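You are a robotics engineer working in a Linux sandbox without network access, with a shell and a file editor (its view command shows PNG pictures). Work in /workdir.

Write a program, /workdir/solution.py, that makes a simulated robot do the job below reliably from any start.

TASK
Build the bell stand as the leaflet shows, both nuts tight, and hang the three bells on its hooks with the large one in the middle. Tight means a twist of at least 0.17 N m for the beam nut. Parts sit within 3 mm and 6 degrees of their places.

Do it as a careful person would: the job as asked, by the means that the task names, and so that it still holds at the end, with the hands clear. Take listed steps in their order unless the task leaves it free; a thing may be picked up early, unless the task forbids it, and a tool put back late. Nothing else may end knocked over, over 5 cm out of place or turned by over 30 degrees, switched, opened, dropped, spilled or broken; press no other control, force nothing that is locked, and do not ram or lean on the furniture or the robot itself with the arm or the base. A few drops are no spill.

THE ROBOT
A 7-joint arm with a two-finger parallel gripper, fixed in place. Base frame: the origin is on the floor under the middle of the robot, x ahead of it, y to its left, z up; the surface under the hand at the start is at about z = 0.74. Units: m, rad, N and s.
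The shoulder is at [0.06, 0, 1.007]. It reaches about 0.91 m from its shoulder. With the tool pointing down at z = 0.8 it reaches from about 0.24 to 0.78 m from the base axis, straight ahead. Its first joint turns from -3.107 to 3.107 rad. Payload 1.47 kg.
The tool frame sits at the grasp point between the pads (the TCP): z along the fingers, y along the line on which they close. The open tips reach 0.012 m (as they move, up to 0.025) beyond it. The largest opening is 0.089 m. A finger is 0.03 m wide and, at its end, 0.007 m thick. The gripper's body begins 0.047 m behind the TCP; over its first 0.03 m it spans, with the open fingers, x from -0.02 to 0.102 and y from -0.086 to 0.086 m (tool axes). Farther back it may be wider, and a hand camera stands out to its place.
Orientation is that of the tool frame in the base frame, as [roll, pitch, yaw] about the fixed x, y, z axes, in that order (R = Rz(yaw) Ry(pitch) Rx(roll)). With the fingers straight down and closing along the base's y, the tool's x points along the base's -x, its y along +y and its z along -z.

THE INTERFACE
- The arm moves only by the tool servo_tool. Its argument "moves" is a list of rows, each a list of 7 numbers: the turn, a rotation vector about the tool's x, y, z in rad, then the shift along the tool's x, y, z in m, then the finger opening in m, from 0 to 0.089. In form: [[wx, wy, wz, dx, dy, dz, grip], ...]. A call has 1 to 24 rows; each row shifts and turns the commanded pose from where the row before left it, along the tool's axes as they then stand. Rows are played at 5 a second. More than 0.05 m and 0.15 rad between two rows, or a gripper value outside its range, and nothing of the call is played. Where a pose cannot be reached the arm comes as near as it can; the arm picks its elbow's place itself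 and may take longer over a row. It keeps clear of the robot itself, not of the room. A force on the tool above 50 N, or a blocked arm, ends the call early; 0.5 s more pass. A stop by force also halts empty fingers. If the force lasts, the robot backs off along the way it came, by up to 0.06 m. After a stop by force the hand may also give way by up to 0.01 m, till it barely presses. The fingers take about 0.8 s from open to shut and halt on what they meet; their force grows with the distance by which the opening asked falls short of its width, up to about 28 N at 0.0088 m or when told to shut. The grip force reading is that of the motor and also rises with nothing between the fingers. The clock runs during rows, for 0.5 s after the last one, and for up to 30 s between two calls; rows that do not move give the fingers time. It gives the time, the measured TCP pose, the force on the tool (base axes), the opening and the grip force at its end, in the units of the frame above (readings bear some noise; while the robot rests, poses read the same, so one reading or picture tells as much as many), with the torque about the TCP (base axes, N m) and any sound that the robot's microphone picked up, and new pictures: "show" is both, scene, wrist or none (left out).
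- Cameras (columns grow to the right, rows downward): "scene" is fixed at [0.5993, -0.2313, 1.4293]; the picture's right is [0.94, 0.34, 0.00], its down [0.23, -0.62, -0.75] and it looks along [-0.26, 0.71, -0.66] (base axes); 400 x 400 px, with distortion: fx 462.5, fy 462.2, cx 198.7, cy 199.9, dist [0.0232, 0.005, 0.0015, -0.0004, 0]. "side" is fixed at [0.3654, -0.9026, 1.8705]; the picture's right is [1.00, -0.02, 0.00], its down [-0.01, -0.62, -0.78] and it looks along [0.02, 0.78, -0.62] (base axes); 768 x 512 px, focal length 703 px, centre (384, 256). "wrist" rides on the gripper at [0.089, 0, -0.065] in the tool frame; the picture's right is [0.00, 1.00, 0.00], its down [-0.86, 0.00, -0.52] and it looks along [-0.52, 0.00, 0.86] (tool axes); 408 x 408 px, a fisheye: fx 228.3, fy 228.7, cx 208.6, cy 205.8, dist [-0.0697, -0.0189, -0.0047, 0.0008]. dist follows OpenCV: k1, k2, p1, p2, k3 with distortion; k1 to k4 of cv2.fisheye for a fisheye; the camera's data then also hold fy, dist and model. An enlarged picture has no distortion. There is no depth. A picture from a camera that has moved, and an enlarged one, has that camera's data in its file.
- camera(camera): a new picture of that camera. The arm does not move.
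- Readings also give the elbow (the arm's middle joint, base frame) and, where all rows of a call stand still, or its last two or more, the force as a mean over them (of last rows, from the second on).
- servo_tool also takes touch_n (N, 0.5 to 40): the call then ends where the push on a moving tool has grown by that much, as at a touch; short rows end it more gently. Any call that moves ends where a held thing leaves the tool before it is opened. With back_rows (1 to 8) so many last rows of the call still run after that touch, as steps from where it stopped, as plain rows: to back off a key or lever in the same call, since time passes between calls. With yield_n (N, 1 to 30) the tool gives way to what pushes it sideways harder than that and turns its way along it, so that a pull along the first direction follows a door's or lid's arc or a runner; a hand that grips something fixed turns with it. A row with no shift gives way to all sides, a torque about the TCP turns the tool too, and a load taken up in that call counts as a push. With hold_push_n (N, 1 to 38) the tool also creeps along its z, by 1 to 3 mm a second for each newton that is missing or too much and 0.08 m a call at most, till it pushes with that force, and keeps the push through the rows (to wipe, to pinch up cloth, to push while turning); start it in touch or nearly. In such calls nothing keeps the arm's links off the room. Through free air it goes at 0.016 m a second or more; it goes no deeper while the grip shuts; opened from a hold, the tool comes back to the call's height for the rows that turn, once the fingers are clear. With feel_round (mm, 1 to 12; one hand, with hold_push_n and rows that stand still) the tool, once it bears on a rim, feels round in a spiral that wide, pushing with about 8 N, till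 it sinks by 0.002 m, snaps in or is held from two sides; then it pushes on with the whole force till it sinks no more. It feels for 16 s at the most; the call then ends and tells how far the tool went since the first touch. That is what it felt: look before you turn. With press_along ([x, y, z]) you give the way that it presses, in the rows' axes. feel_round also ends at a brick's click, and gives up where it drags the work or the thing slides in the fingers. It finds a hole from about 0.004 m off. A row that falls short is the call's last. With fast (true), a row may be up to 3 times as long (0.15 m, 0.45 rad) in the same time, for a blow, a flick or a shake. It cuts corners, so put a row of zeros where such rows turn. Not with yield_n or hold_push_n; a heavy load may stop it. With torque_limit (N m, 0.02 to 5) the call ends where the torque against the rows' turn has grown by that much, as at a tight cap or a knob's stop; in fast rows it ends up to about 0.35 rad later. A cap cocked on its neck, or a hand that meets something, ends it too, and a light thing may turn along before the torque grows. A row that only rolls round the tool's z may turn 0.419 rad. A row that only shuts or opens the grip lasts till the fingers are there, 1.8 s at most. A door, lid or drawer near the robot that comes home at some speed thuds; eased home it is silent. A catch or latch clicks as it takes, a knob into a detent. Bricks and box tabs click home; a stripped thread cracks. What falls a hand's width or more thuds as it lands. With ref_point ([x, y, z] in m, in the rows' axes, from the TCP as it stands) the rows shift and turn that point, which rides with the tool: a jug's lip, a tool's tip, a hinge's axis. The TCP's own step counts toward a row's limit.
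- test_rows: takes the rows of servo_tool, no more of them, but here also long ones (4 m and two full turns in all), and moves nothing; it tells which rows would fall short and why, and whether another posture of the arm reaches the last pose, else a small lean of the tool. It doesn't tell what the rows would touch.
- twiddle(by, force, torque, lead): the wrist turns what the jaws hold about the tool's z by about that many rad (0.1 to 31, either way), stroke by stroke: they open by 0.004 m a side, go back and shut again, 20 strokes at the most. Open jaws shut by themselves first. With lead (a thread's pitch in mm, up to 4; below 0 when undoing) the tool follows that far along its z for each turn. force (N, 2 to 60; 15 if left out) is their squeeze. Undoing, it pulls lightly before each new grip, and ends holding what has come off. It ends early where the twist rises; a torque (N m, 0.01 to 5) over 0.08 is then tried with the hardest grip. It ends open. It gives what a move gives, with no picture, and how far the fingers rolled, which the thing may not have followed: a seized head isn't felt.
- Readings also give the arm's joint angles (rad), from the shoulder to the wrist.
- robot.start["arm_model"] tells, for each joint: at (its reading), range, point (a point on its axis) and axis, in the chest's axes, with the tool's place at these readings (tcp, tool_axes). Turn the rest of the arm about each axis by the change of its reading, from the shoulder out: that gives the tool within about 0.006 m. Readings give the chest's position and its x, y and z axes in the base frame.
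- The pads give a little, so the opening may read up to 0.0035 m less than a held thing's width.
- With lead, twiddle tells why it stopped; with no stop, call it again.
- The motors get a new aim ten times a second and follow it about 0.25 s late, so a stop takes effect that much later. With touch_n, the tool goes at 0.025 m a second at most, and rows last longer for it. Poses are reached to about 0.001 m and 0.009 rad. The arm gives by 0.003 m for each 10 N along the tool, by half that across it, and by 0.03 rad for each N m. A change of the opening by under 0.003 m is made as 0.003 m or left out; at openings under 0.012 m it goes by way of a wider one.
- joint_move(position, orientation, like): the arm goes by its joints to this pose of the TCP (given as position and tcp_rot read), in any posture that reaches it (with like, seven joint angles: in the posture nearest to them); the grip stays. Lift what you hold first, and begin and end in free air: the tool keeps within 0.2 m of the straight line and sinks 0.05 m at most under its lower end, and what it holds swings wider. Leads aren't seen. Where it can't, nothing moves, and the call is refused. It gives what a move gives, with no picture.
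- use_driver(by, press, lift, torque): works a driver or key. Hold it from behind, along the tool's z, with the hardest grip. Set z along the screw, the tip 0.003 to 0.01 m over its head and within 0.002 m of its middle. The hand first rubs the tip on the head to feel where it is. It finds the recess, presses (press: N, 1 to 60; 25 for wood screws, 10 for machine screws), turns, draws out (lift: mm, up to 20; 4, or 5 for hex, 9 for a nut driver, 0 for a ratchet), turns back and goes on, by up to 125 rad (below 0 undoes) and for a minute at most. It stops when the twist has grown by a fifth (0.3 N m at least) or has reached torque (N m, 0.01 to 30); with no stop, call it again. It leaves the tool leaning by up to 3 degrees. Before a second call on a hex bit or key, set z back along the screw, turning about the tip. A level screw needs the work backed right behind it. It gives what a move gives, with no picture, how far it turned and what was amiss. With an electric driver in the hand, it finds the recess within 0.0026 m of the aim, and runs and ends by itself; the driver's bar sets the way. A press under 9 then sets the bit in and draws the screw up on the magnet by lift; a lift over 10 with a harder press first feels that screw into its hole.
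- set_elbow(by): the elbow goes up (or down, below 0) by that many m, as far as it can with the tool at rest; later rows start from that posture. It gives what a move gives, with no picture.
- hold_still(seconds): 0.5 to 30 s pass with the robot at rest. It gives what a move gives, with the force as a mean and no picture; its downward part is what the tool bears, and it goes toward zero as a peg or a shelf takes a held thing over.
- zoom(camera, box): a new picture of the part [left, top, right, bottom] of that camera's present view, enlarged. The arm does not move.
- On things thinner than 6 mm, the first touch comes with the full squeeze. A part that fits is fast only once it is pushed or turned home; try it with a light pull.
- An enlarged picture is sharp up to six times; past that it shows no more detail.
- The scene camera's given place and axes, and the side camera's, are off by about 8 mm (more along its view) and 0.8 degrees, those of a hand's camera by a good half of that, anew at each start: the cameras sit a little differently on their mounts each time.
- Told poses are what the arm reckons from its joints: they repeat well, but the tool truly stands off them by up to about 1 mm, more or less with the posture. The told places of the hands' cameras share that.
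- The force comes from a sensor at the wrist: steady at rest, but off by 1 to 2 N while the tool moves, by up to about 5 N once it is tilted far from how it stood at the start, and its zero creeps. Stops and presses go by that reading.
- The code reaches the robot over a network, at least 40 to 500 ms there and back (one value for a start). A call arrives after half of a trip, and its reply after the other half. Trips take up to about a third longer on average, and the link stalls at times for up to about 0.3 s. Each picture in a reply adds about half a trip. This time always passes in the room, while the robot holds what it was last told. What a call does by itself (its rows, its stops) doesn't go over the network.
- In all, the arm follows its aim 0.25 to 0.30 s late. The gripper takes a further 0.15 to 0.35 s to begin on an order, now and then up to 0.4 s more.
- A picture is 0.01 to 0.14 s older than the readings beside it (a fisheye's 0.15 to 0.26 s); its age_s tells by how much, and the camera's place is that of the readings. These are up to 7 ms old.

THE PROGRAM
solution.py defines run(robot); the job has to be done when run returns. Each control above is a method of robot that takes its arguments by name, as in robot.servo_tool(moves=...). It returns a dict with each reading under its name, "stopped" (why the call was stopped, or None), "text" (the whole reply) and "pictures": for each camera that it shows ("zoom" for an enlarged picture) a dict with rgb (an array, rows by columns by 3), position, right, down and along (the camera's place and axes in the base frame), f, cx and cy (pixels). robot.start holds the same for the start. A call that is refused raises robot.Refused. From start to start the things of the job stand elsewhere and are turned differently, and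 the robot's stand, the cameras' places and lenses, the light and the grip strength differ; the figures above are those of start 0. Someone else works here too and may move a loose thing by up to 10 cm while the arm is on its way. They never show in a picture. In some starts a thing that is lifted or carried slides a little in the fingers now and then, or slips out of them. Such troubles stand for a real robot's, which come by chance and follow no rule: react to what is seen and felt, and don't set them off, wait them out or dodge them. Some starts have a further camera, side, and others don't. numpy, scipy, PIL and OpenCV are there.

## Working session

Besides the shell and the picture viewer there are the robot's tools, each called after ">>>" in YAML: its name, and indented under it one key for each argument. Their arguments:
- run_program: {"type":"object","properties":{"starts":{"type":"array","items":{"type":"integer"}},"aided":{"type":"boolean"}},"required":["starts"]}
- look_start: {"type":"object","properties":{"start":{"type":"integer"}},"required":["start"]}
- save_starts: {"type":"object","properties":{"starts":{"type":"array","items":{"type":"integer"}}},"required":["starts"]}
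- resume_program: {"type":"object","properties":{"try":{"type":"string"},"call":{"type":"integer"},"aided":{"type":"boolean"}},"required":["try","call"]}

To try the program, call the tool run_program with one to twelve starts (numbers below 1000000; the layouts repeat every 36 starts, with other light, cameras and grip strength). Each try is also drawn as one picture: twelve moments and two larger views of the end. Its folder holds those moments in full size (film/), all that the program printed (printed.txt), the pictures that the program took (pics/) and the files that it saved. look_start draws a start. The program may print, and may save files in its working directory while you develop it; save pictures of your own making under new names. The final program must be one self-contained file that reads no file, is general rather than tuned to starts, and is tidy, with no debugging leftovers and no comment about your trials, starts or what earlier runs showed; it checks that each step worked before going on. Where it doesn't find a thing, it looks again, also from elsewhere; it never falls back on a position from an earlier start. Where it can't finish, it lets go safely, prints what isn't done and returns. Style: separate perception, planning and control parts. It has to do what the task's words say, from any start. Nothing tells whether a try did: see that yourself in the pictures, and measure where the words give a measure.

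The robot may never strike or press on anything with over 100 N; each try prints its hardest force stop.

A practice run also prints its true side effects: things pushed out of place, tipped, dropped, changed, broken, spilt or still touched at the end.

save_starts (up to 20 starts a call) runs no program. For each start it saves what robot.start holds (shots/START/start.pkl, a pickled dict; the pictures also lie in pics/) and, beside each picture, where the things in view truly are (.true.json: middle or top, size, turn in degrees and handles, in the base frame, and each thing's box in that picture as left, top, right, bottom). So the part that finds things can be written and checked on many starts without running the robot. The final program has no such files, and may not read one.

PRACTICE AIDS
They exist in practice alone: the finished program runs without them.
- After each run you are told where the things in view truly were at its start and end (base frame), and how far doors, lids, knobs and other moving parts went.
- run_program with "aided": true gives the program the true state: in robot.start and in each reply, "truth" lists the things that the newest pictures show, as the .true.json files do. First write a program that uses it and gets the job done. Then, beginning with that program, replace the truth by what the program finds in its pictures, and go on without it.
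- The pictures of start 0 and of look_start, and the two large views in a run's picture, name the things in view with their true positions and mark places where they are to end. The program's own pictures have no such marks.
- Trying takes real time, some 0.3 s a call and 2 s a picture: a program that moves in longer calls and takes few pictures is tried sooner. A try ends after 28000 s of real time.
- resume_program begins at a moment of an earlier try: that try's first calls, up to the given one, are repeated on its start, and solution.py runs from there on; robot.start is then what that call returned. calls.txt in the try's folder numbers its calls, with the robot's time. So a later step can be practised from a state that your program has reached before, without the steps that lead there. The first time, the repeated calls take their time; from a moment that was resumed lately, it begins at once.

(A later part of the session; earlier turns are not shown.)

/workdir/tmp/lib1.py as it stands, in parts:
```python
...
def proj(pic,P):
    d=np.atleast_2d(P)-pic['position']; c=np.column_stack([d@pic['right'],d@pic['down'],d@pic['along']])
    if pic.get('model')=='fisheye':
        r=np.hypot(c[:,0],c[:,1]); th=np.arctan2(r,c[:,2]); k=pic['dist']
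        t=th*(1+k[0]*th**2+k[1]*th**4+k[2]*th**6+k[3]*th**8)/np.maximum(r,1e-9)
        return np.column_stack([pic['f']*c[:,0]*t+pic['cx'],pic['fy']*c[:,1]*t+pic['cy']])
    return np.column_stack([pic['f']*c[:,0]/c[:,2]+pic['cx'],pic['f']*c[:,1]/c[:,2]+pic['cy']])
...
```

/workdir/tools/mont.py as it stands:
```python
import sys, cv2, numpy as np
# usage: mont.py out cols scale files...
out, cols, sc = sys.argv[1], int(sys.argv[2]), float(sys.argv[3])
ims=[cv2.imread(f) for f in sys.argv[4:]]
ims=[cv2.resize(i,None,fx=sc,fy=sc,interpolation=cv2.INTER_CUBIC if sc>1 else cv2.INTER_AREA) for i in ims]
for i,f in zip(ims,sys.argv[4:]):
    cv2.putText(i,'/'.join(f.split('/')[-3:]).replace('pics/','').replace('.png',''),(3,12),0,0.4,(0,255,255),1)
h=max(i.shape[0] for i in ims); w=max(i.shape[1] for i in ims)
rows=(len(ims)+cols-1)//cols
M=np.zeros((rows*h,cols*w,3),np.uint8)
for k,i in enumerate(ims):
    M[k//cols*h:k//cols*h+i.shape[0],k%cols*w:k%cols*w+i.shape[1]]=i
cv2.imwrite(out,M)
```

>>> run_program:
  starts: [8]
  aided: true

```text
start 8: the program ran to its end; ended at 116 s after 130 calls; force stops 0; side effects: none; picture: runs/006_start8/film.png
truly, at the start (base frame, m): bell stand base middle [0.482, 0.473, 0.813], turned -38.0 degrees; hook beam middle [0.128, 0.64, 0.762], turned -42.0 degrees; brass pillar middle [0.363, 0.663, 0.792], turned -154.0 degrees; brass pillar middle [0.151, 0.795, 0.792], turned -44.0 degrees; small bell middle [0.49, 0.32, 0.77], turned -54.0 degrees; large bell middle [0.544, 0.258, 0.775], turned 66.0 degrees; small bell middle [0.497, 0.184, 0.77], turned -106.0 degrees; beam nut middle [0.411, 0.417, 0.752], turned -165.0 degrees; beam nut middle [0.243, 0.536, 0.752], turned -158.0 degrees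; bell stand leaflet middle [0.632, 0.568, 0.873], turned -44.0 degrees
truly, at the end (base frame, m): bell stand base middle [0.482, 0.473, 0.813], turned -38.0 degrees; hook beam middle [0.128, 0.64, 0.762], turned -42.0 degrees; brass pillar middle [0.363, 0.663, 0.792], turned -154.0 degrees; brass pillar middle [0.151, 0.795, 0.792], turned -44.0 degrees; small bell middle [0.49, 0.32, 0.77], turned -54.0 degrees; large bell middle [0.544, 0.258, 0.775], turned 66.0 degrees; small bell middle [0.497, 0.184, 0.77], turned -106.0 degrees; beam nut middle [0.411, 0.417, 0.752], turned -165.0 degrees; beam nut middle [0.243, 0.536, 0.752], turned -158.0 degrees
 0.01] | gripper_width: 0.0 | grasp_force: 22.6 | joint angles: [1.461, -0.056, 0.021, 1.578, 0.0, 1.616, 0.229] | elbow: [0.0628, 0.0361, 1.302] | joints allow a turn about the tool's z of: [2.793, -3.142] | chest position: [-0.0002, -0.0, 1.0069] | chest axes: [[1.0, 0.0, 0.0], [0.0, 1.0, 0.0], [0.0, 0.0, 1.0]]
jm [0.1  0.45 1.15] err [-0.4 -0.3  0.1] [-0.21 -0.17 -0.09] dq [-0.04 -0.    0.04  0.   -0.   -0.   -0.  ] q [ 1.48 -0.05  0.    1.57 -0.    1.62 -1.35] None 2.9 F [0.3, 0.0, -0.1]
grip 0.089 clock: 109.9 | position: [0.1002, 0.4496, 1.15] | tcp_rot: [3.14, -0.004, 2.829] | contact_force: [0.4, -0.2, 0.0] | mean force: [0.38, -0.2, 0.0] | torque: [0.04, 0.07, 0.01] | gripper_width: 0.0887 | grasp_force: 0.0 | joint angles: [1.442, -0.054, 0.037, 1.576, 0.003, 1.618, -1.351] | elbow: [0.0631, 0.036, 1.3018] | joints allow a turn about the tool's z of: [4.363, -1.571] | chest position: [-0.0002, -0.0, 1.0069] | chest axes: [[1.0, 0.0, 0.0], [0.0, 1.0, 0.0], [0.0, 0.0, 1.0]]
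grip 0.05 clock: 111.7 | position: [0.1002, 0.4496, 1.15] | tcp_rot: [3.14, -0.004, 2.829] | contact_force: [0.4, -0.2, -0.2] | mean force: [0.38, -0.18, -0.08] | torque: [0.03, 0.07, 0.01] | gripper_width: 0.05 | grasp_force: 0.0 | joint angles: [1.442, -0.054, 0.037, 1.576, 0.003, 1.618, -1.351] | elbow: [0.0631, 0.036, 1.3018] | joints allow a turn about the tool's z of: [4.363, -1.571] | chest position: [-0.0002, -0.0, 1.0069] | chest axes: [[1.0, 0.0, 0.0], [0.0, 1.0, 0.0], [0.0, 0.0, 1.0]]
grip 0.025 clock: 113.4 | position: [0.1002, 0.4496, 1.15] | tcp_rot: [3.14, -0.004, 2.829] | contact_force: [0.3, -0.3, -0.2] | mean force: [0.37, -0.19, -0.1] | torque: [0.04, 0.05, 0.01] | gripper_width: 0.0248 | grasp_force: 0.0 | joint angles: [1.442, -0.054, 0.037, 1.576, 0.003, 1.618, -1.351] | elbow: [0.0631, 0.036, 1.3018] | joints allow a turn about the tool's z of: [4.363, -1.571] | chest position: [-0.0002, -0.0, 1.0069] | chest axes: [[1.0, 0.0, 0.0], [0.0, 1.0, 0.0], [0.0, 0.0, 1.0]]
grip 0.0 clock: 115.2 | position: [0.1002, 0.4496, 1.15] | tcp_rot: [3.14, -0.004, 2.829] | contact_force: [0.5, -0.3, -0.1] | mean force: [0.37, -0.23, -0.08] | torque: [0.04, 0.08, 0.0] | gripper_width: 0.0 | grasp_force: 22.3 | joint angles: [1.442, -0.054, 0.037, 1.576, 0.003, 1.618, -1.351] | elbow: [0.0631, 0.036, 1.3018] | joints allow a turn about the tool's z of: [4.363, -1.571] | chest position: [-0.0002, -0.0, 1.0069] | chest axes: [[1.0, 0.0, 0.0], [0.0, 1.0, 0.0], [0.0, 0.0, 1.0]]
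```

```bash
cd /workdir; R=$(ls -d runs/* | tail -1); echo $R; python3 tools/mont.py tmp/a.png 8 0.6 $R/pics/*zoom.png
```

```text
runs/006_start8
```

View /workdir/tmp/a.png

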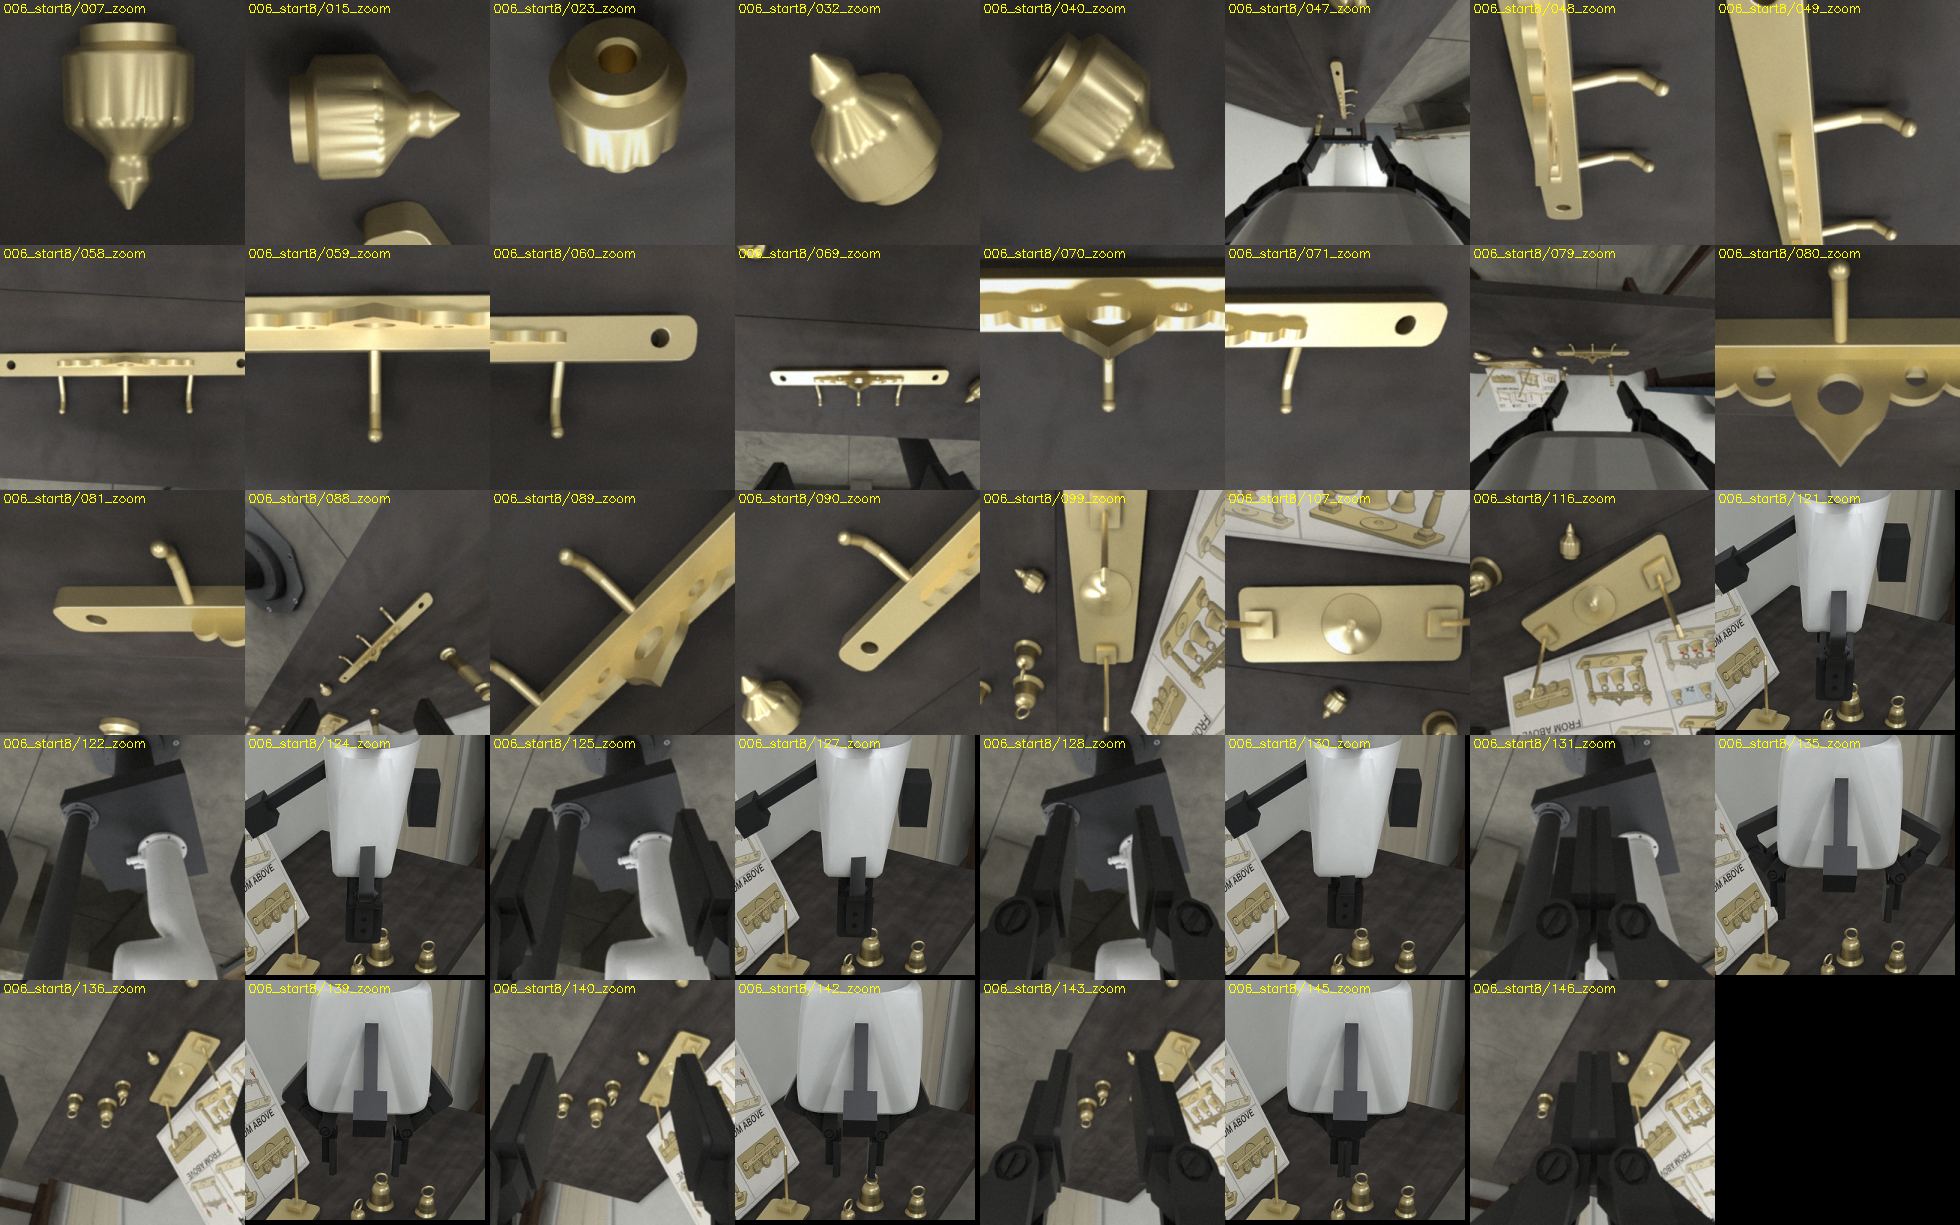

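```bash
cd /workdir; cat > tmp/t.py <<'EOF'
exec(open('tmp/lib1.py').read())
import cv2
L=[l for l in pickle.load(open('runs/006_start8/log.pkl','rb')) if l['tag']=='grip']
def rect(l,ax,off):
    p,R=l['tool']; a=np.arange(-0.11,0.12,0.0005); z=np.arange(-0.19,0.04,0.0005)
    A,Z=np.meshgrid(a,z); P=np.zeros(A.shape+(3,)); P[...,ax]=A; P[...,2]=Z; P[...,1-ax]=off
    u=proj(l['pic'],P.reshape(-1,3)@R.T+p).reshape(A.shape+(2,)).astype(np.float32)
    im=cv2.remap(l['pic']['rgb'][...,::-1].copy(),u[...,0]-.5,u[...,1]-.5,cv2.INTER_CUBIC)
    im=(255*(im/255.)**0.55).astype(np.uint8)
    for k in range(-100,121,20):
        x=int((k+110)*2); im[::4,min(x,459)]=(0,255,255); cv2.putText(im,str(k),(x-10,455),0,0.33,(0,255,0))
    for k in range(-180,41,20):
        y=min(int((k+190)*2),459); im[y,::4]=(0,255,255); cv2.putText(im,str(k),(0,y),0,0.33,(0,255,0))
    return im
cv2.imwrite('tmp/a.png',np.vstack([np.hstack([rect(L[0],0,0),rect(L[3],0,0),rect(L[2],0,0)]),np.hstack([rect(L[4],1,0),rect(L[5],1,0),rect(L[6],1,0)])]))
EOF
python3 tmp/t.py
```

```text
(no output)
```

View /workdir/tmp/a.png

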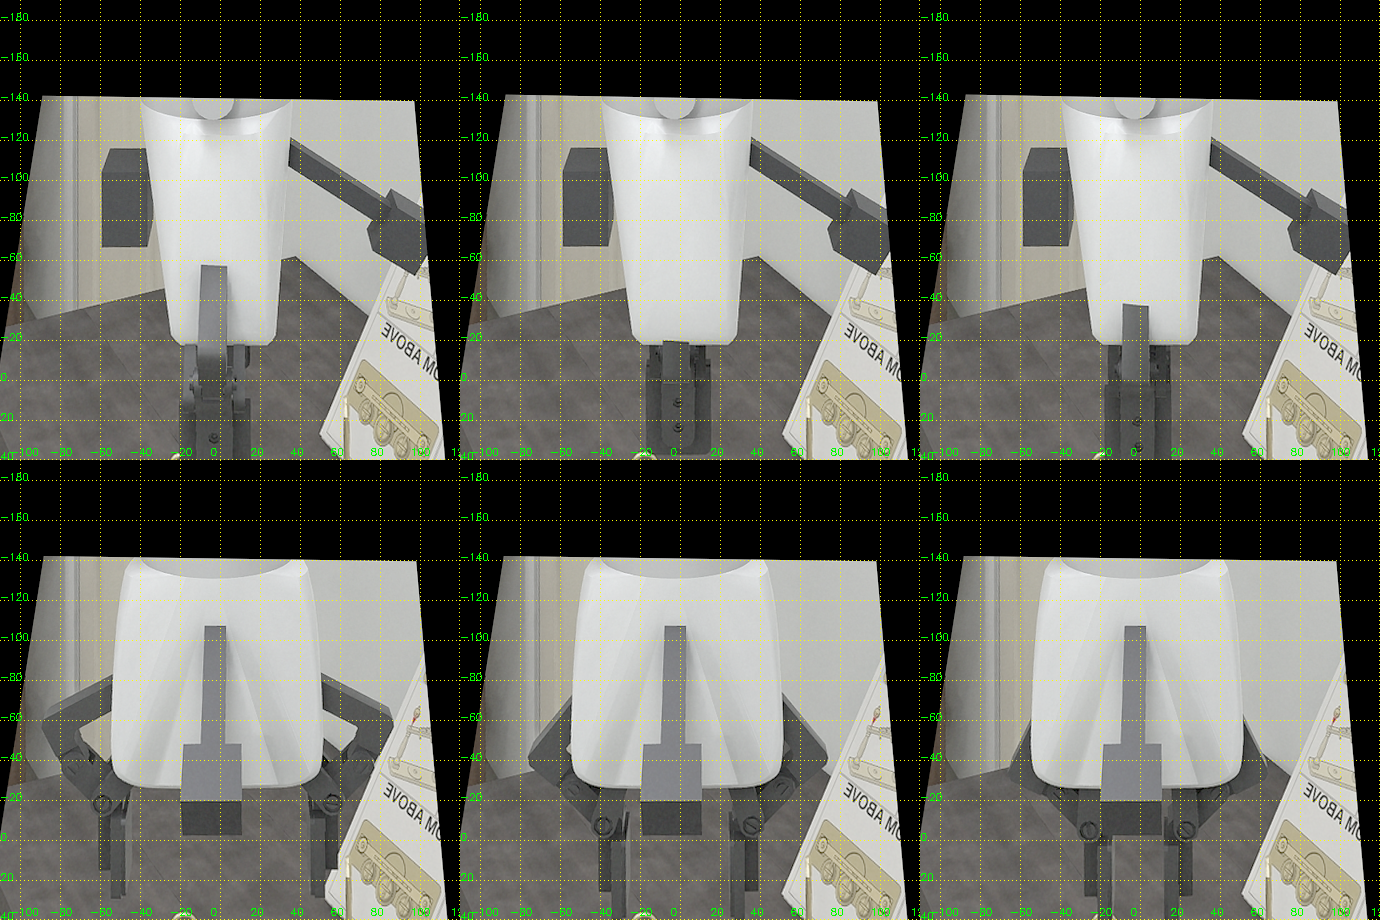

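```bash
cd /workdir
cat > tmp/t.py <<'EOF'
exec(open('tmp/lib1.py').read())
import cv2
L0=pickle.load(open('runs/005_start0/log.pkl','rb')); L8=pickle.load(open('runs/006_start8/log.pkl','rb'))
def get(L,t): return [l for l in L if l['tag']==t]
def rect(pic,O,ex,ez,xr,zr,s):
    a=np.arange(xr[0],xr[1],1/s); z=np.arange(zr[1],zr[0],-1/s); A,Z=np.meshgrid(a,z)
    P=np.array(O)+A[...,None]*1e-3*ex+Z[...,None]*1e-3*ez
    u=proj(pic,P.reshape(-1,3)).reshape(A.shape+(2,)).astype(np.float32)
    im=cv2.remap(pic['rgb'][...,::-1].copy(),u[...,0]-.5,u[...,1]-.5,cv2.INTER_CUBIC)
    for k in range(-200,201,5):
        x=int((k-xr[0])*s); y=int((zr[1]-k)*s)
        if 0<=x<im.shape[1]: im[::6,x]=(255,255,0); cv2.putText(im,str(k),(x-8,im.shape[0]-3),0,0.35,(0,255,0))
        if 0<=y<im.shape[0]: im[y,::6]=(255,255,0); cv2.putText(im,str(k),(0,y),0,0.35,(0,255,0))
    return im
Z=np.array([0,0,1.])
def side(pic,O,ez):
    ex=np.cross(np.array(O)-pic['position'],ez); return ex/np.linalg.norm(ex)
ims=[]
p=get(L0,'pillar')[0]['pic'];O=[0.264,0.543,0.74]; ims.append(rect(p,O,side(p,O,Z),Z,(-22,22),(-12,113),7))
p=get(L0,'sbell')[0]['pic'];O=[0.522,0.185,0.74]; ims.append(rect(p,O,side(p,O,Z),Z,(-25,25),(-12,68),10))
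p=get(L0,'lbell')[1]['pic'];O=[0.611,0.21,0.74]; ims.append(rect(p,O,side(p,O,Z),Z,(-30,30),(-12,78),9))
p=get(L8,'nut')[1]['pic'];O=[0.243,0.536,0.752]; y=np.radians(-158+90); e=np.array([np.cos(y),np.sin(y),0]); ims.append(rect(p,O,side(p,O,e),e,(-17,17),(-22,22),14))
H=max(i.shape[0] for i in ims)
cv2.imwrite('tmp/a.png',np.hstack([np.pad(i,((0,H-i.shape[0]),(0,0),(0,0))) for i in ims]))
B=get(L8,'beam_x'); y=np.radians(-42); ex=np.array([np.cos(y),np.sin(y),0]); ey=np.cross(Z,ex); O=np.array([0.128,0.64,0.74])
ims=[rect(B[6]['pic'],O+0.0155*ey,ex,Z,(-40,40),(-5,50),9),rect(B[1]['pic'],O-0.055*ex,ey,Z,(-35,35),(-15,40),9),rect(B[3]['pic'],O+0.01*Z,ex,ey,(40,120),(-30,30),9),rect(B[8]['pic'],O,ey,Z,(-35,35),(-20,40),9)]
cv2.imwrite('tmp/b.png',np.vstack([np.hstack(ims[:2]),np.hstack(ims[2:])]))
EOF
python3 tmp/t.py
```

```text
(no output)
```

View /workdir/tmp/a.png

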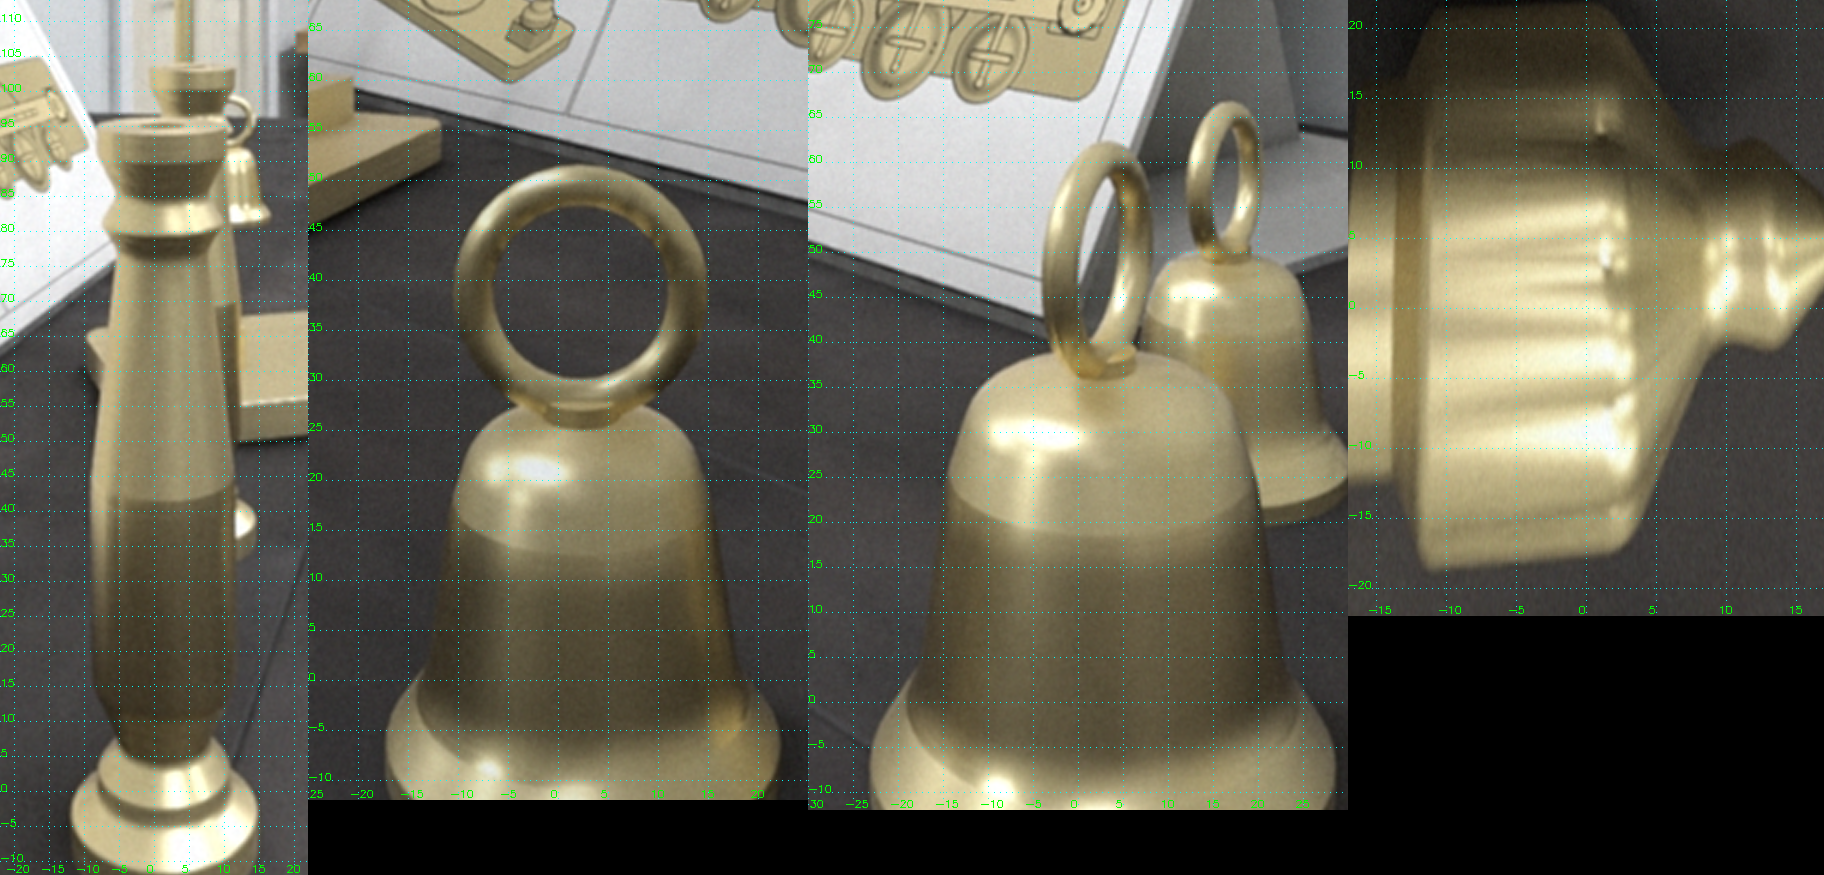

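View /workdir/tmp/b.png

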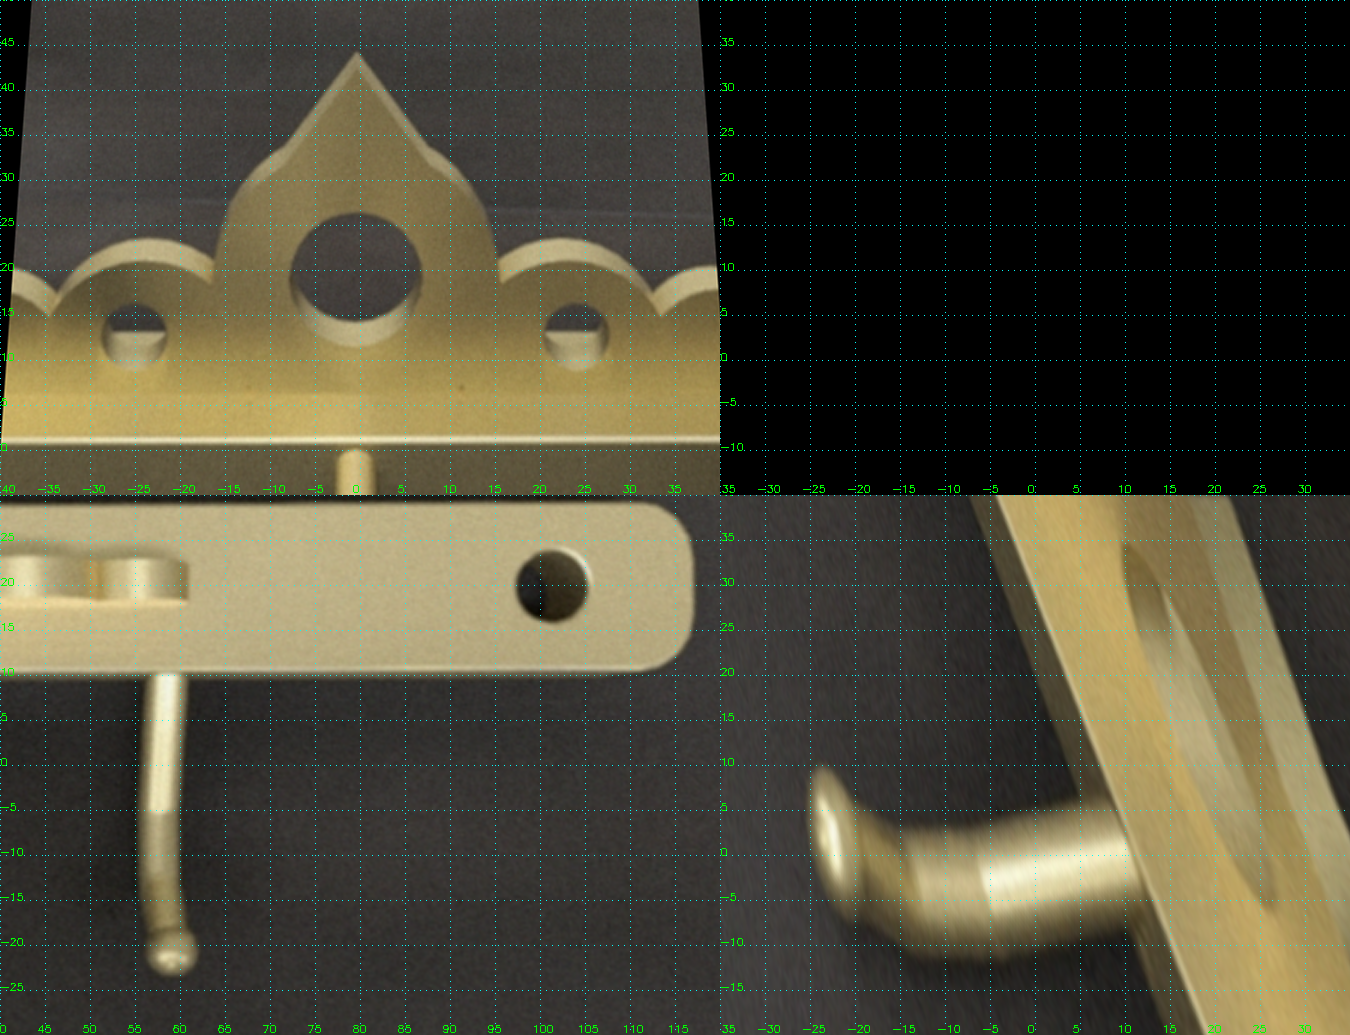

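```bash
cd /workdir; mkdir -p src; cat > tmp/eng.py <<'EOF'
import numpy as np, cv2, pickle
from scipy.spatial.transform import Rotation as Rot
from scipy.optimize import least_squares
def lathe(profile,n=40,at=(0,0)):
    a=np.linspace(0,2*np.pi,n,endpoint=False)
    rings=[np.column_stack([at[0]+r*np.cos(a),at[1]+r*np.sin(a),np.full(n,z)]) for r,z in profile]
    return [np.vstack(p) for p in zip(rings,rings[1:])]
def slab(hx,hy,r,z0,z1,at=(0,0)):
    a=np.linspace(0,np.pi/2,6); q=np.column_stack([hx-r+r*np.cos(a),hy-r+r*np.sin(a)])
    o=np.vstack([q*s for s in ((1,1),(-1,1),(-1,-1),(1,-1))])+at
    return [np.vstack([np.column_stack([o,np.full(len(o),z)]) for z in (z0,z1)])]
def ball(c,r,n=60):
    k=np.arange(n)+.5; z=1-2*k/n; a=k*np.pi*(3-5**.5); s=np.sqrt(1-z*z)
    return np.array(c)+r*1.03*np.column_stack([s*np.cos(a),s*np.sin(a),z])
def wire(path,r,side,closed=False):
    path=np.array(path,float); t=(np.roll(path,-1,0)-np.roll(path,1,0)) if closed else np.gradient(path,axis=0)
    t/=np.linalg.norm(t,axis=1)[:,None]; a=np.linspace(0,2*np.pi,14,endpoint=False)[:,None]
    rings=[p+r*1.01*(np.cos(a)*side+np.sin(a)*np.cross(d,side)) for p,d in zip(path,t)]
    return [np.vstack(p) for p in zip(rings,rings[1:]+(rings[:1] if closed else []))]
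def plate(outline,h):
    o=np.array(outline); return [np.vstack([np.column_stack([o[:,0],np.full(len(o),y),o[:,1]]) for y in (-h,h)])]
def pairs(p): return list(zip(p[0::2],p[1::2]))
def lobe(x,z,r,z0):
    a=np.linspace(0,np.pi,13); return [(x+r,z0)]+list(zip(x+r*np.cos(a),z+r*np.sin(a)))+[(x-r,z0)]
def bell(p):
    a=np.linspace(0,2*np.pi,24,endpoint=False); R=p[-2]*1.006
    return lathe([(p[0],0)]+pairs(p[:-3]))+wire(np.column_stack([R*np.cos(a),0*a,p[-3]+R*np.sin(a)]),p[-1],np.array([0,1.,0]),True)
def pillar(p): return lathe([(p[0],0)]+pairs(p[:-1])+[(p[-3],p[-1])])
def nut(p): return lathe([(p[0],0)]+pairs(p))
def base(p):
    hx,hy,r,h,bs,bh,sp,rr,top,ch,tr=p
    out=slab(hx,hy,r,0,h)
    for s in(-1,1): out+=slab(bs,bs,0.5,h,bh,(s*sp,0))+lathe([(rr,bh),(rr,70),(rr,top-ch),(tr,top)],20,(s*sp,0))
    return out
def beam(p):
    hx,hy,r,h,ct,sp,wr,br=p[:8]; hk=pairs(p[8:18]); lob=p[18:30].reshape(4,3); tx,tz,top=p[30:33]
    out=slab(hx,hy,r,0,h)
    for x in(-sp,0,sp):
        out+=wire([(x,-y,z) for y,z in hk],wr,np.array([1.,0,0]))+[ball((x,-hk[-1][0],hk[-1][1]),br)]
    out+=plate(lobe(0,lob[0,1],lob[0,2],h),ct)+plate([(-tx,tz),(tx,tz),(0,top)],ct)
    for x,z,r in lob[1:]:
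        for s in(-1,1): out+=plate(lobe(s*x,z,r,h),ct)
    return out
SH={'pillar':(pillar,[13.5,4,9,9,9.5,11,7,15,10,24,10.5,40,10,54,7,84,8.5,89,6.5,93,9.3,99,104]),
'sbell':(bell,[19.5,2,16.5,6.5,14.5,16,12.5,26,11.5,30,9.5,33,5,35.5,47.4,10.7,2]),
'lbell':(bell,[25.5,2.5,21.5,8.5,19,21,16.8,34,15,39,12,43.5,6,46,58.3,10.7,2]),
'nut':(nut,[9,3.5,12.5,5.5,12.3,16,7,20.5,4,23,4.8,26,0.3,33]),
'base':(base,[118,39,10,8,13.5,20,94,3,146,2,2]),
'beam':(beam,[110,9,6,10,2,54,2,2.7, 9,5,22,3,30,3,35,6,39,11, 0,23,15, 23,14,11.5, 39,12,9.5, 51,11,7, 8,35,44])}
class Shape:
    def __init__(s,pieces):
        s.V=np.vstack(pieces)*1e-3; e=np.cumsum([0]+[len(p) for p in pieces]); s.spans=list(zip(e,e[1:]))
def camera(pic,cal):
    R=Rot.from_matrix(np.column_stack([pic['right'],pic['down'],pic['along']])).as_matrix()
    return np.array(pic['position'])+R@cal[:3],R@Rot.from_rotvec(cal[3:6]).as_matrix()
def project(pic,cam,P,off=0):
    c=(P-cam[0])@cam[1]; return pic['f']*c[:,:2]/c[:,2:]+[pic['cx']+off,pic['cy']+off]
def outline(shape,U,size,step=4):
    hulls=[a+cv2.convexHull(U[a:b].astype(np.float32),returnPoints=False)[:,0] for a,b in shape.spans]
    mask=np.zeros((size[0]*2,size[1]*2),np.uint8)
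    I=[];J=[];F=[]
    for h in hulls:
        cv2.fillConvexPoly(mask,np.int32(np.round((U[h]*2+.5)*8)),1,shift=3)
        j=np.roll(h,-1); L=np.linalg.norm(U[j]-U[h],axis=1); c=np.r_[0,np.cumsum(L)]
        t=np.arange(step/2,c[-1],step); k=np.searchsorted(c,t)-1
        I.append(h[k]);J.append(j[k]);F.append((t-c[k])/L[k])
    I,J,F=map(np.concatenate,(I,J,F))
    u=U[I]+F[:,None]*(U[J]-U[I]); d=U[J]-U[I]; d/=np.linalg.norm(d,axis=1)[:,None]; n=np.column_stack([d[:,1],-d[:,0]])
    ok=(u>6).all(1)&(u[:,0]<size[1]-7)&(u[:,1]<size[0]-7)
    for k in(0.9,2.5):
        o=np.clip(np.round((u+k*n)*2+.5).astype(int),0,[size[1]*2-1,size[0]*2-1]); ok&=mask[o[:,1],o[:,0]]==0
    return I[ok],J[ok],F[ok],u[ok],n[ok]
def prep(rgb):
    im=cv2.GaussianBlur(rgb.astype(np.float32),(0,0),0.8)
    y=(im[...,1]-im[...,2])/(im[...,1]+im[...,2]+20); L=im.mean(2); Lm=np.percentile(L,30)
    y-=np.median(y[L<Lm*1.2])
    fg=np.maximum(np.clip((y-0.03)/0.09,0,1),np.clip((L/Lm-1.6)/0.5,0,1)*np.clip((y+0.01)/0.03,0.5,1))
    return np.dstack([im,fg.astype(np.float32)])
def profiles(im,u,n,R):
    t=np.arange(-R-3,R+3.01,0.5); p=(u[:,None]+t[None,:,None]*n[:,None]).astype(np.float32)
    v=cv2.remap(im,p[...,0],p[...,1],cv2.INTER_LINEAR,borderMode=cv2.BORDER_REPLICATE)
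    d=v[:,8:-4,:3]-v[:,4:-8,:3]
    g=np.sqrt((d**2).mean(2)+4*(d[...,1]-d[...,2])**2)
    pol=np.clip(v[:,:-12,3]-v[:,12:,3],0,1)
    return t[6:-6],g,pol
def edges(im,u,n,R):
    t,g,pol=profiles(im,u,n,R)
    peak=np.zeros_like(g,bool); peak[:,1:-1]=(g[:,1:-1]>=g[:,:-2])&(g[:,1:-1]>g[:,2:])
    s=peak*g/(g+15)*(0.05+pol)*np.exp(-0.5*(t/(0.8*R))**2)
    k=s.argmax(1).clip(1,len(t)-2); i=np.arange(len(k)); a,b,c=g[i,k-1],g[i,k],g[i,k+1]
    return t[k]+0.5*np.clip(0.5*(a-c)/np.minimum(a-2*b+c,-1e-6),-1,1),(b/(b+15)*(0.05+pol[i,k]))*peak[i,k]
EOF
cat > tmp/fitshape.py <<'EOF'
exec(open('tmp/eng.py').read())
import sys,os
D=np.radians
L={0:pickle.load(open('runs/005_start0/log.pkl','rb')),8:pickle.load(open('runs/006_start8/log.pkl','rb'))}
def org(c,yaw,dy): return [c[0]-dy*np.sin(D(yaw)),c[1]+dy*np.cos(D(yaw)),D(yaw)]
OB={(0,'pillar'):[0.264,0.543,0],(0,'sbell'):[0.522,0.185,D(5)],(0,'lbell'):[0.611,0.21,D(66)],(0,'base'):[0.398,0.352,D(-105)],(0,'beam'):org([0.194,0.705],8,0.0165),
 (8,'nut'):[0.243,0.536,D(-158),0.0125,D(93)],(8,'beam'):org([0.128,0.64],-42,0.0165),(8,'base'):[0.482,0.473,D(-38)]}
X={('cal',0):np.zeros(6),('cal',8):np.zeros(6),'off':np.array([-0.5])}
X.update({k:np.array(v,float) for k,v in OB.items()}); X.update({k:np.array(v[1],float) for k,v in SH.items()})
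X0={k:v.copy() for k,v in X.items()}
if os.path.exists('tmp/X.pkl'): X.update(pickle.load(open('tmp/X.pkl','rb')))
obs=[]
for s in L:
    for l in L[s]:
        k={'rod':'base','beam_x':'beam'}.get(l['tag'],l['tag'])
        if (s,k) in OB and l['pic']['f']>250: obs.append((s,k,l['pic'],prep(l['pic']['rgb'])))
def world(X,s,k,V):
    p=X[s,k]
    if k=='nut': return (V-[0,0,0.0165])@Rot.from_euler('yz',[p[4],p[2]]).as_matrix().T+[p[0],p[1],0.74+p[3]]
    return V@Rot.from_euler('z',p[2]).as_matrix().T+[p[0],p[1],0.74]
def step(R,free,sig):
    global X
    shapes={k:Shape(SH[k][0](X[k])) for k in SH}; M=[]
    for s,k,pic,im in obs:
        U=project(pic,camera(pic,X['cal',s]),world(X,s,k,shapes[k].V),X['off'][0])
        I,J,F,u,n=outline(shapes[k],U,im.shape[:2])
        if len(I)<5: M.append(None); continue
        t,w=edges(im,u,n,R); M.append((I,J,F,u+t[:,None]*n,n,w,t))
    def res(X,key=None):
        out=[];cache={}
        for (s,k,pic,im),m in zip(obs,M):
            if m is None: continue
            I,J,F,e,n,w,t=m
            if key is not None and key not in(('cal',s),(s,k),k,'off'): out.append(-t); continue
            if k not in cache: cache[k]=Shape(SH[k][0](X[k])).V if key==k else shapes[k].V
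            V=cache[k]; P=V[I]+F[:,None]*(V[J]-V[I])
            out.append(((project(pic,camera(pic,X['cal',s]),world(X,s,k,P),X['off'][0])-e)*n).sum(1))
        return np.concatenate(out)
    r0=res(X); w=np.concatenate([m[5] for m in M if m is not None]); cols=[];pri=[];dev=[]
    for key in free:
        for i in range(len(X[key])):
            h=1e-2 if key in SH or key=='off' else 1e-5
            Y=dict(X);Y[key]=X[key].copy();Y[key][i]+=h; c=res(Y,key)
            b=res(X,key); cols.append((c-b)/h); pri.append(0.15 if key in SH else 0.3 if key=='off' else 0.01 if key[0]=='cal' or i>1 else 0.0002); dev.append(X[key][i]-X0[key][i])
    Jm=np.array(cols).T; P=1/np.array(pri)**2; d=np.zeros(len(P))
    for it in range(6):
        r=r0+Jm@d; W=w/(1+(r/sig)**2)
        d=-np.linalg.solve(Jm.T@(Jm*W[:,None])+np.diag(P),Jm.T@(W*r0)+P*dev)
    i=0
    for key in free: X[key]=X[key]+d[i:i+len(X[key])]; i+=len(X[key])
    print(R,np.median(abs(r0[w>0.3])).round(2),np.median(abs(r[w>0.3])).round(2)); return M
poses=[('cal',0),('cal',8)]+list(OB)
if not os.path.exists('tmp/X.pkl'):
    for R in(50,40,30,20,12): step(R,poses,R/3)
for R in(12,10,8,6,6,5,4,4,4): M=step(R,poses+list(SH)+['off'],max(1,R/4))
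np.set_printoptions(suppress=True,linewidth=200)
for k,v in X.items(): print(k,np.round(v*(1 if k in SH or k=='off' else 1000),2).tolist())
pickle.dump(X,open('tmp/X.pkl','wb'))
ims=[]
for (s,k,pic,im),m in zip(obs,M):
    if m is None: continue
    v=pic['rgb'][...,::-1].copy()
    for e,n,t,w in zip(m[3],m[4],m[6],m[5]): u=np.round(e-t*n).astype(int); v[u[1]:u[1]+2,u[0]:u[0]+2]=(0,255,0) if abs(t)<1.2 and w>0.1 else (0,0,255) if t>0 else (255,0,0)
    ims.append(cv2.resize(v,(272,272),interpolation=cv2.INTER_AREA))
ims+=[ims[0]*0]*(-len(ims)%7)
cv2.imwrite('tmp/a.png',np.vstack([np.hstack(ims[i:i+7]) for i in range(0,len(ims),7)]))
EOF
rm -f tmp/X.pkl; time python3 tmp/fitshape.py
```

```text
50 9.27 1.87
40 1.6 1.22
30 1.16 1.15
20 1.13 1.12
12 1.11 1.12
12 1.1 0.45
10 0.44 0.43
8 0.43 0.43
6 0.43 0.42
6 0.42 0.42
5 0.42 0.41
4 0.41 0.4
4 0.4 0.4
4 0.4 0.4
('cal', 0) [1.58, 8.74, -3.37, 0.92, 2.5, 4.42]
('cal', 8) [0.13, 1.04, 11.93, 7.21, -5.41, -1.2]
off [-0.11]
(0, 'pillar') [264.64, 543.57, -0.57]
(0, 'sbell') [522.19, 185.37, 86.11]
(0, 'lbell') [611.3, 210.33, 1148.8]
(0, 'base') [397.71, 351.94, -1841.23]
(0, 'beam') [191.61, 720.85, 143.53]
(8, 'nut') [242.78, 535.74, -2748.66, 11.94, 1608.71]
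(8, 'beam') [139.54, 652.17, -729.84]
(8, 'base') [483.02, 473.36, -657.9]
pillar [13.5, 4.29, 9.01, 9.01, 9.48, 10.99, 6.95, 15.01, 10.24, 24.0, 10.42, 40.0, 10.23, 53.99, 6.82, 84.01, 8.77, 89.24, 6.5, 93.02, 9.44, 99.1, 103.92]
sbell [19.96, 2.4, 16.38, 6.47, 14.73, 16.03, 13.07, 26.13, 11.72, 30.36, 9.75, 32.91, 5.0, 35.5, 47.04, 10.9, 1.99]
lbell [25.93, 2.64, 21.42, 8.49, 19.13, 21.03, 17.05, 34.05, 15.4, 39.38, 12.46, 43.49, 6.0, 45.99, 57.7, 10.79, 1.98]
nut [9.15, 3.26, 12.37, 5.05, 12.18, 16.59, 7.5, 20.98, 4.07, 23.4, 5.06, 27.04, 0.53, 33.45]
base [118.2, 39.22, 10.1, 9.2, 13.55, 20.04, 94.87, 2.89, 145.86, 1.81, 1.88]
beam [109.13, 8.82, 6.17, 9.52, 1.77, 54.57, 2.08, 1.93, 9.25, 6.02, 22.09, 2.96, 30.17, 2.51, 35.58, 5.54, 38.99, 10.28, 0.0, 22.34, 14.31, 22.17, 13.25, 10.6, 38.91, 11.87, 9.42, 50.96, 11.04, 7.06, 7.44, 34.55, 43.63]
real	0m6.386s
user	0m7.872s
sys	0m0.450s
```

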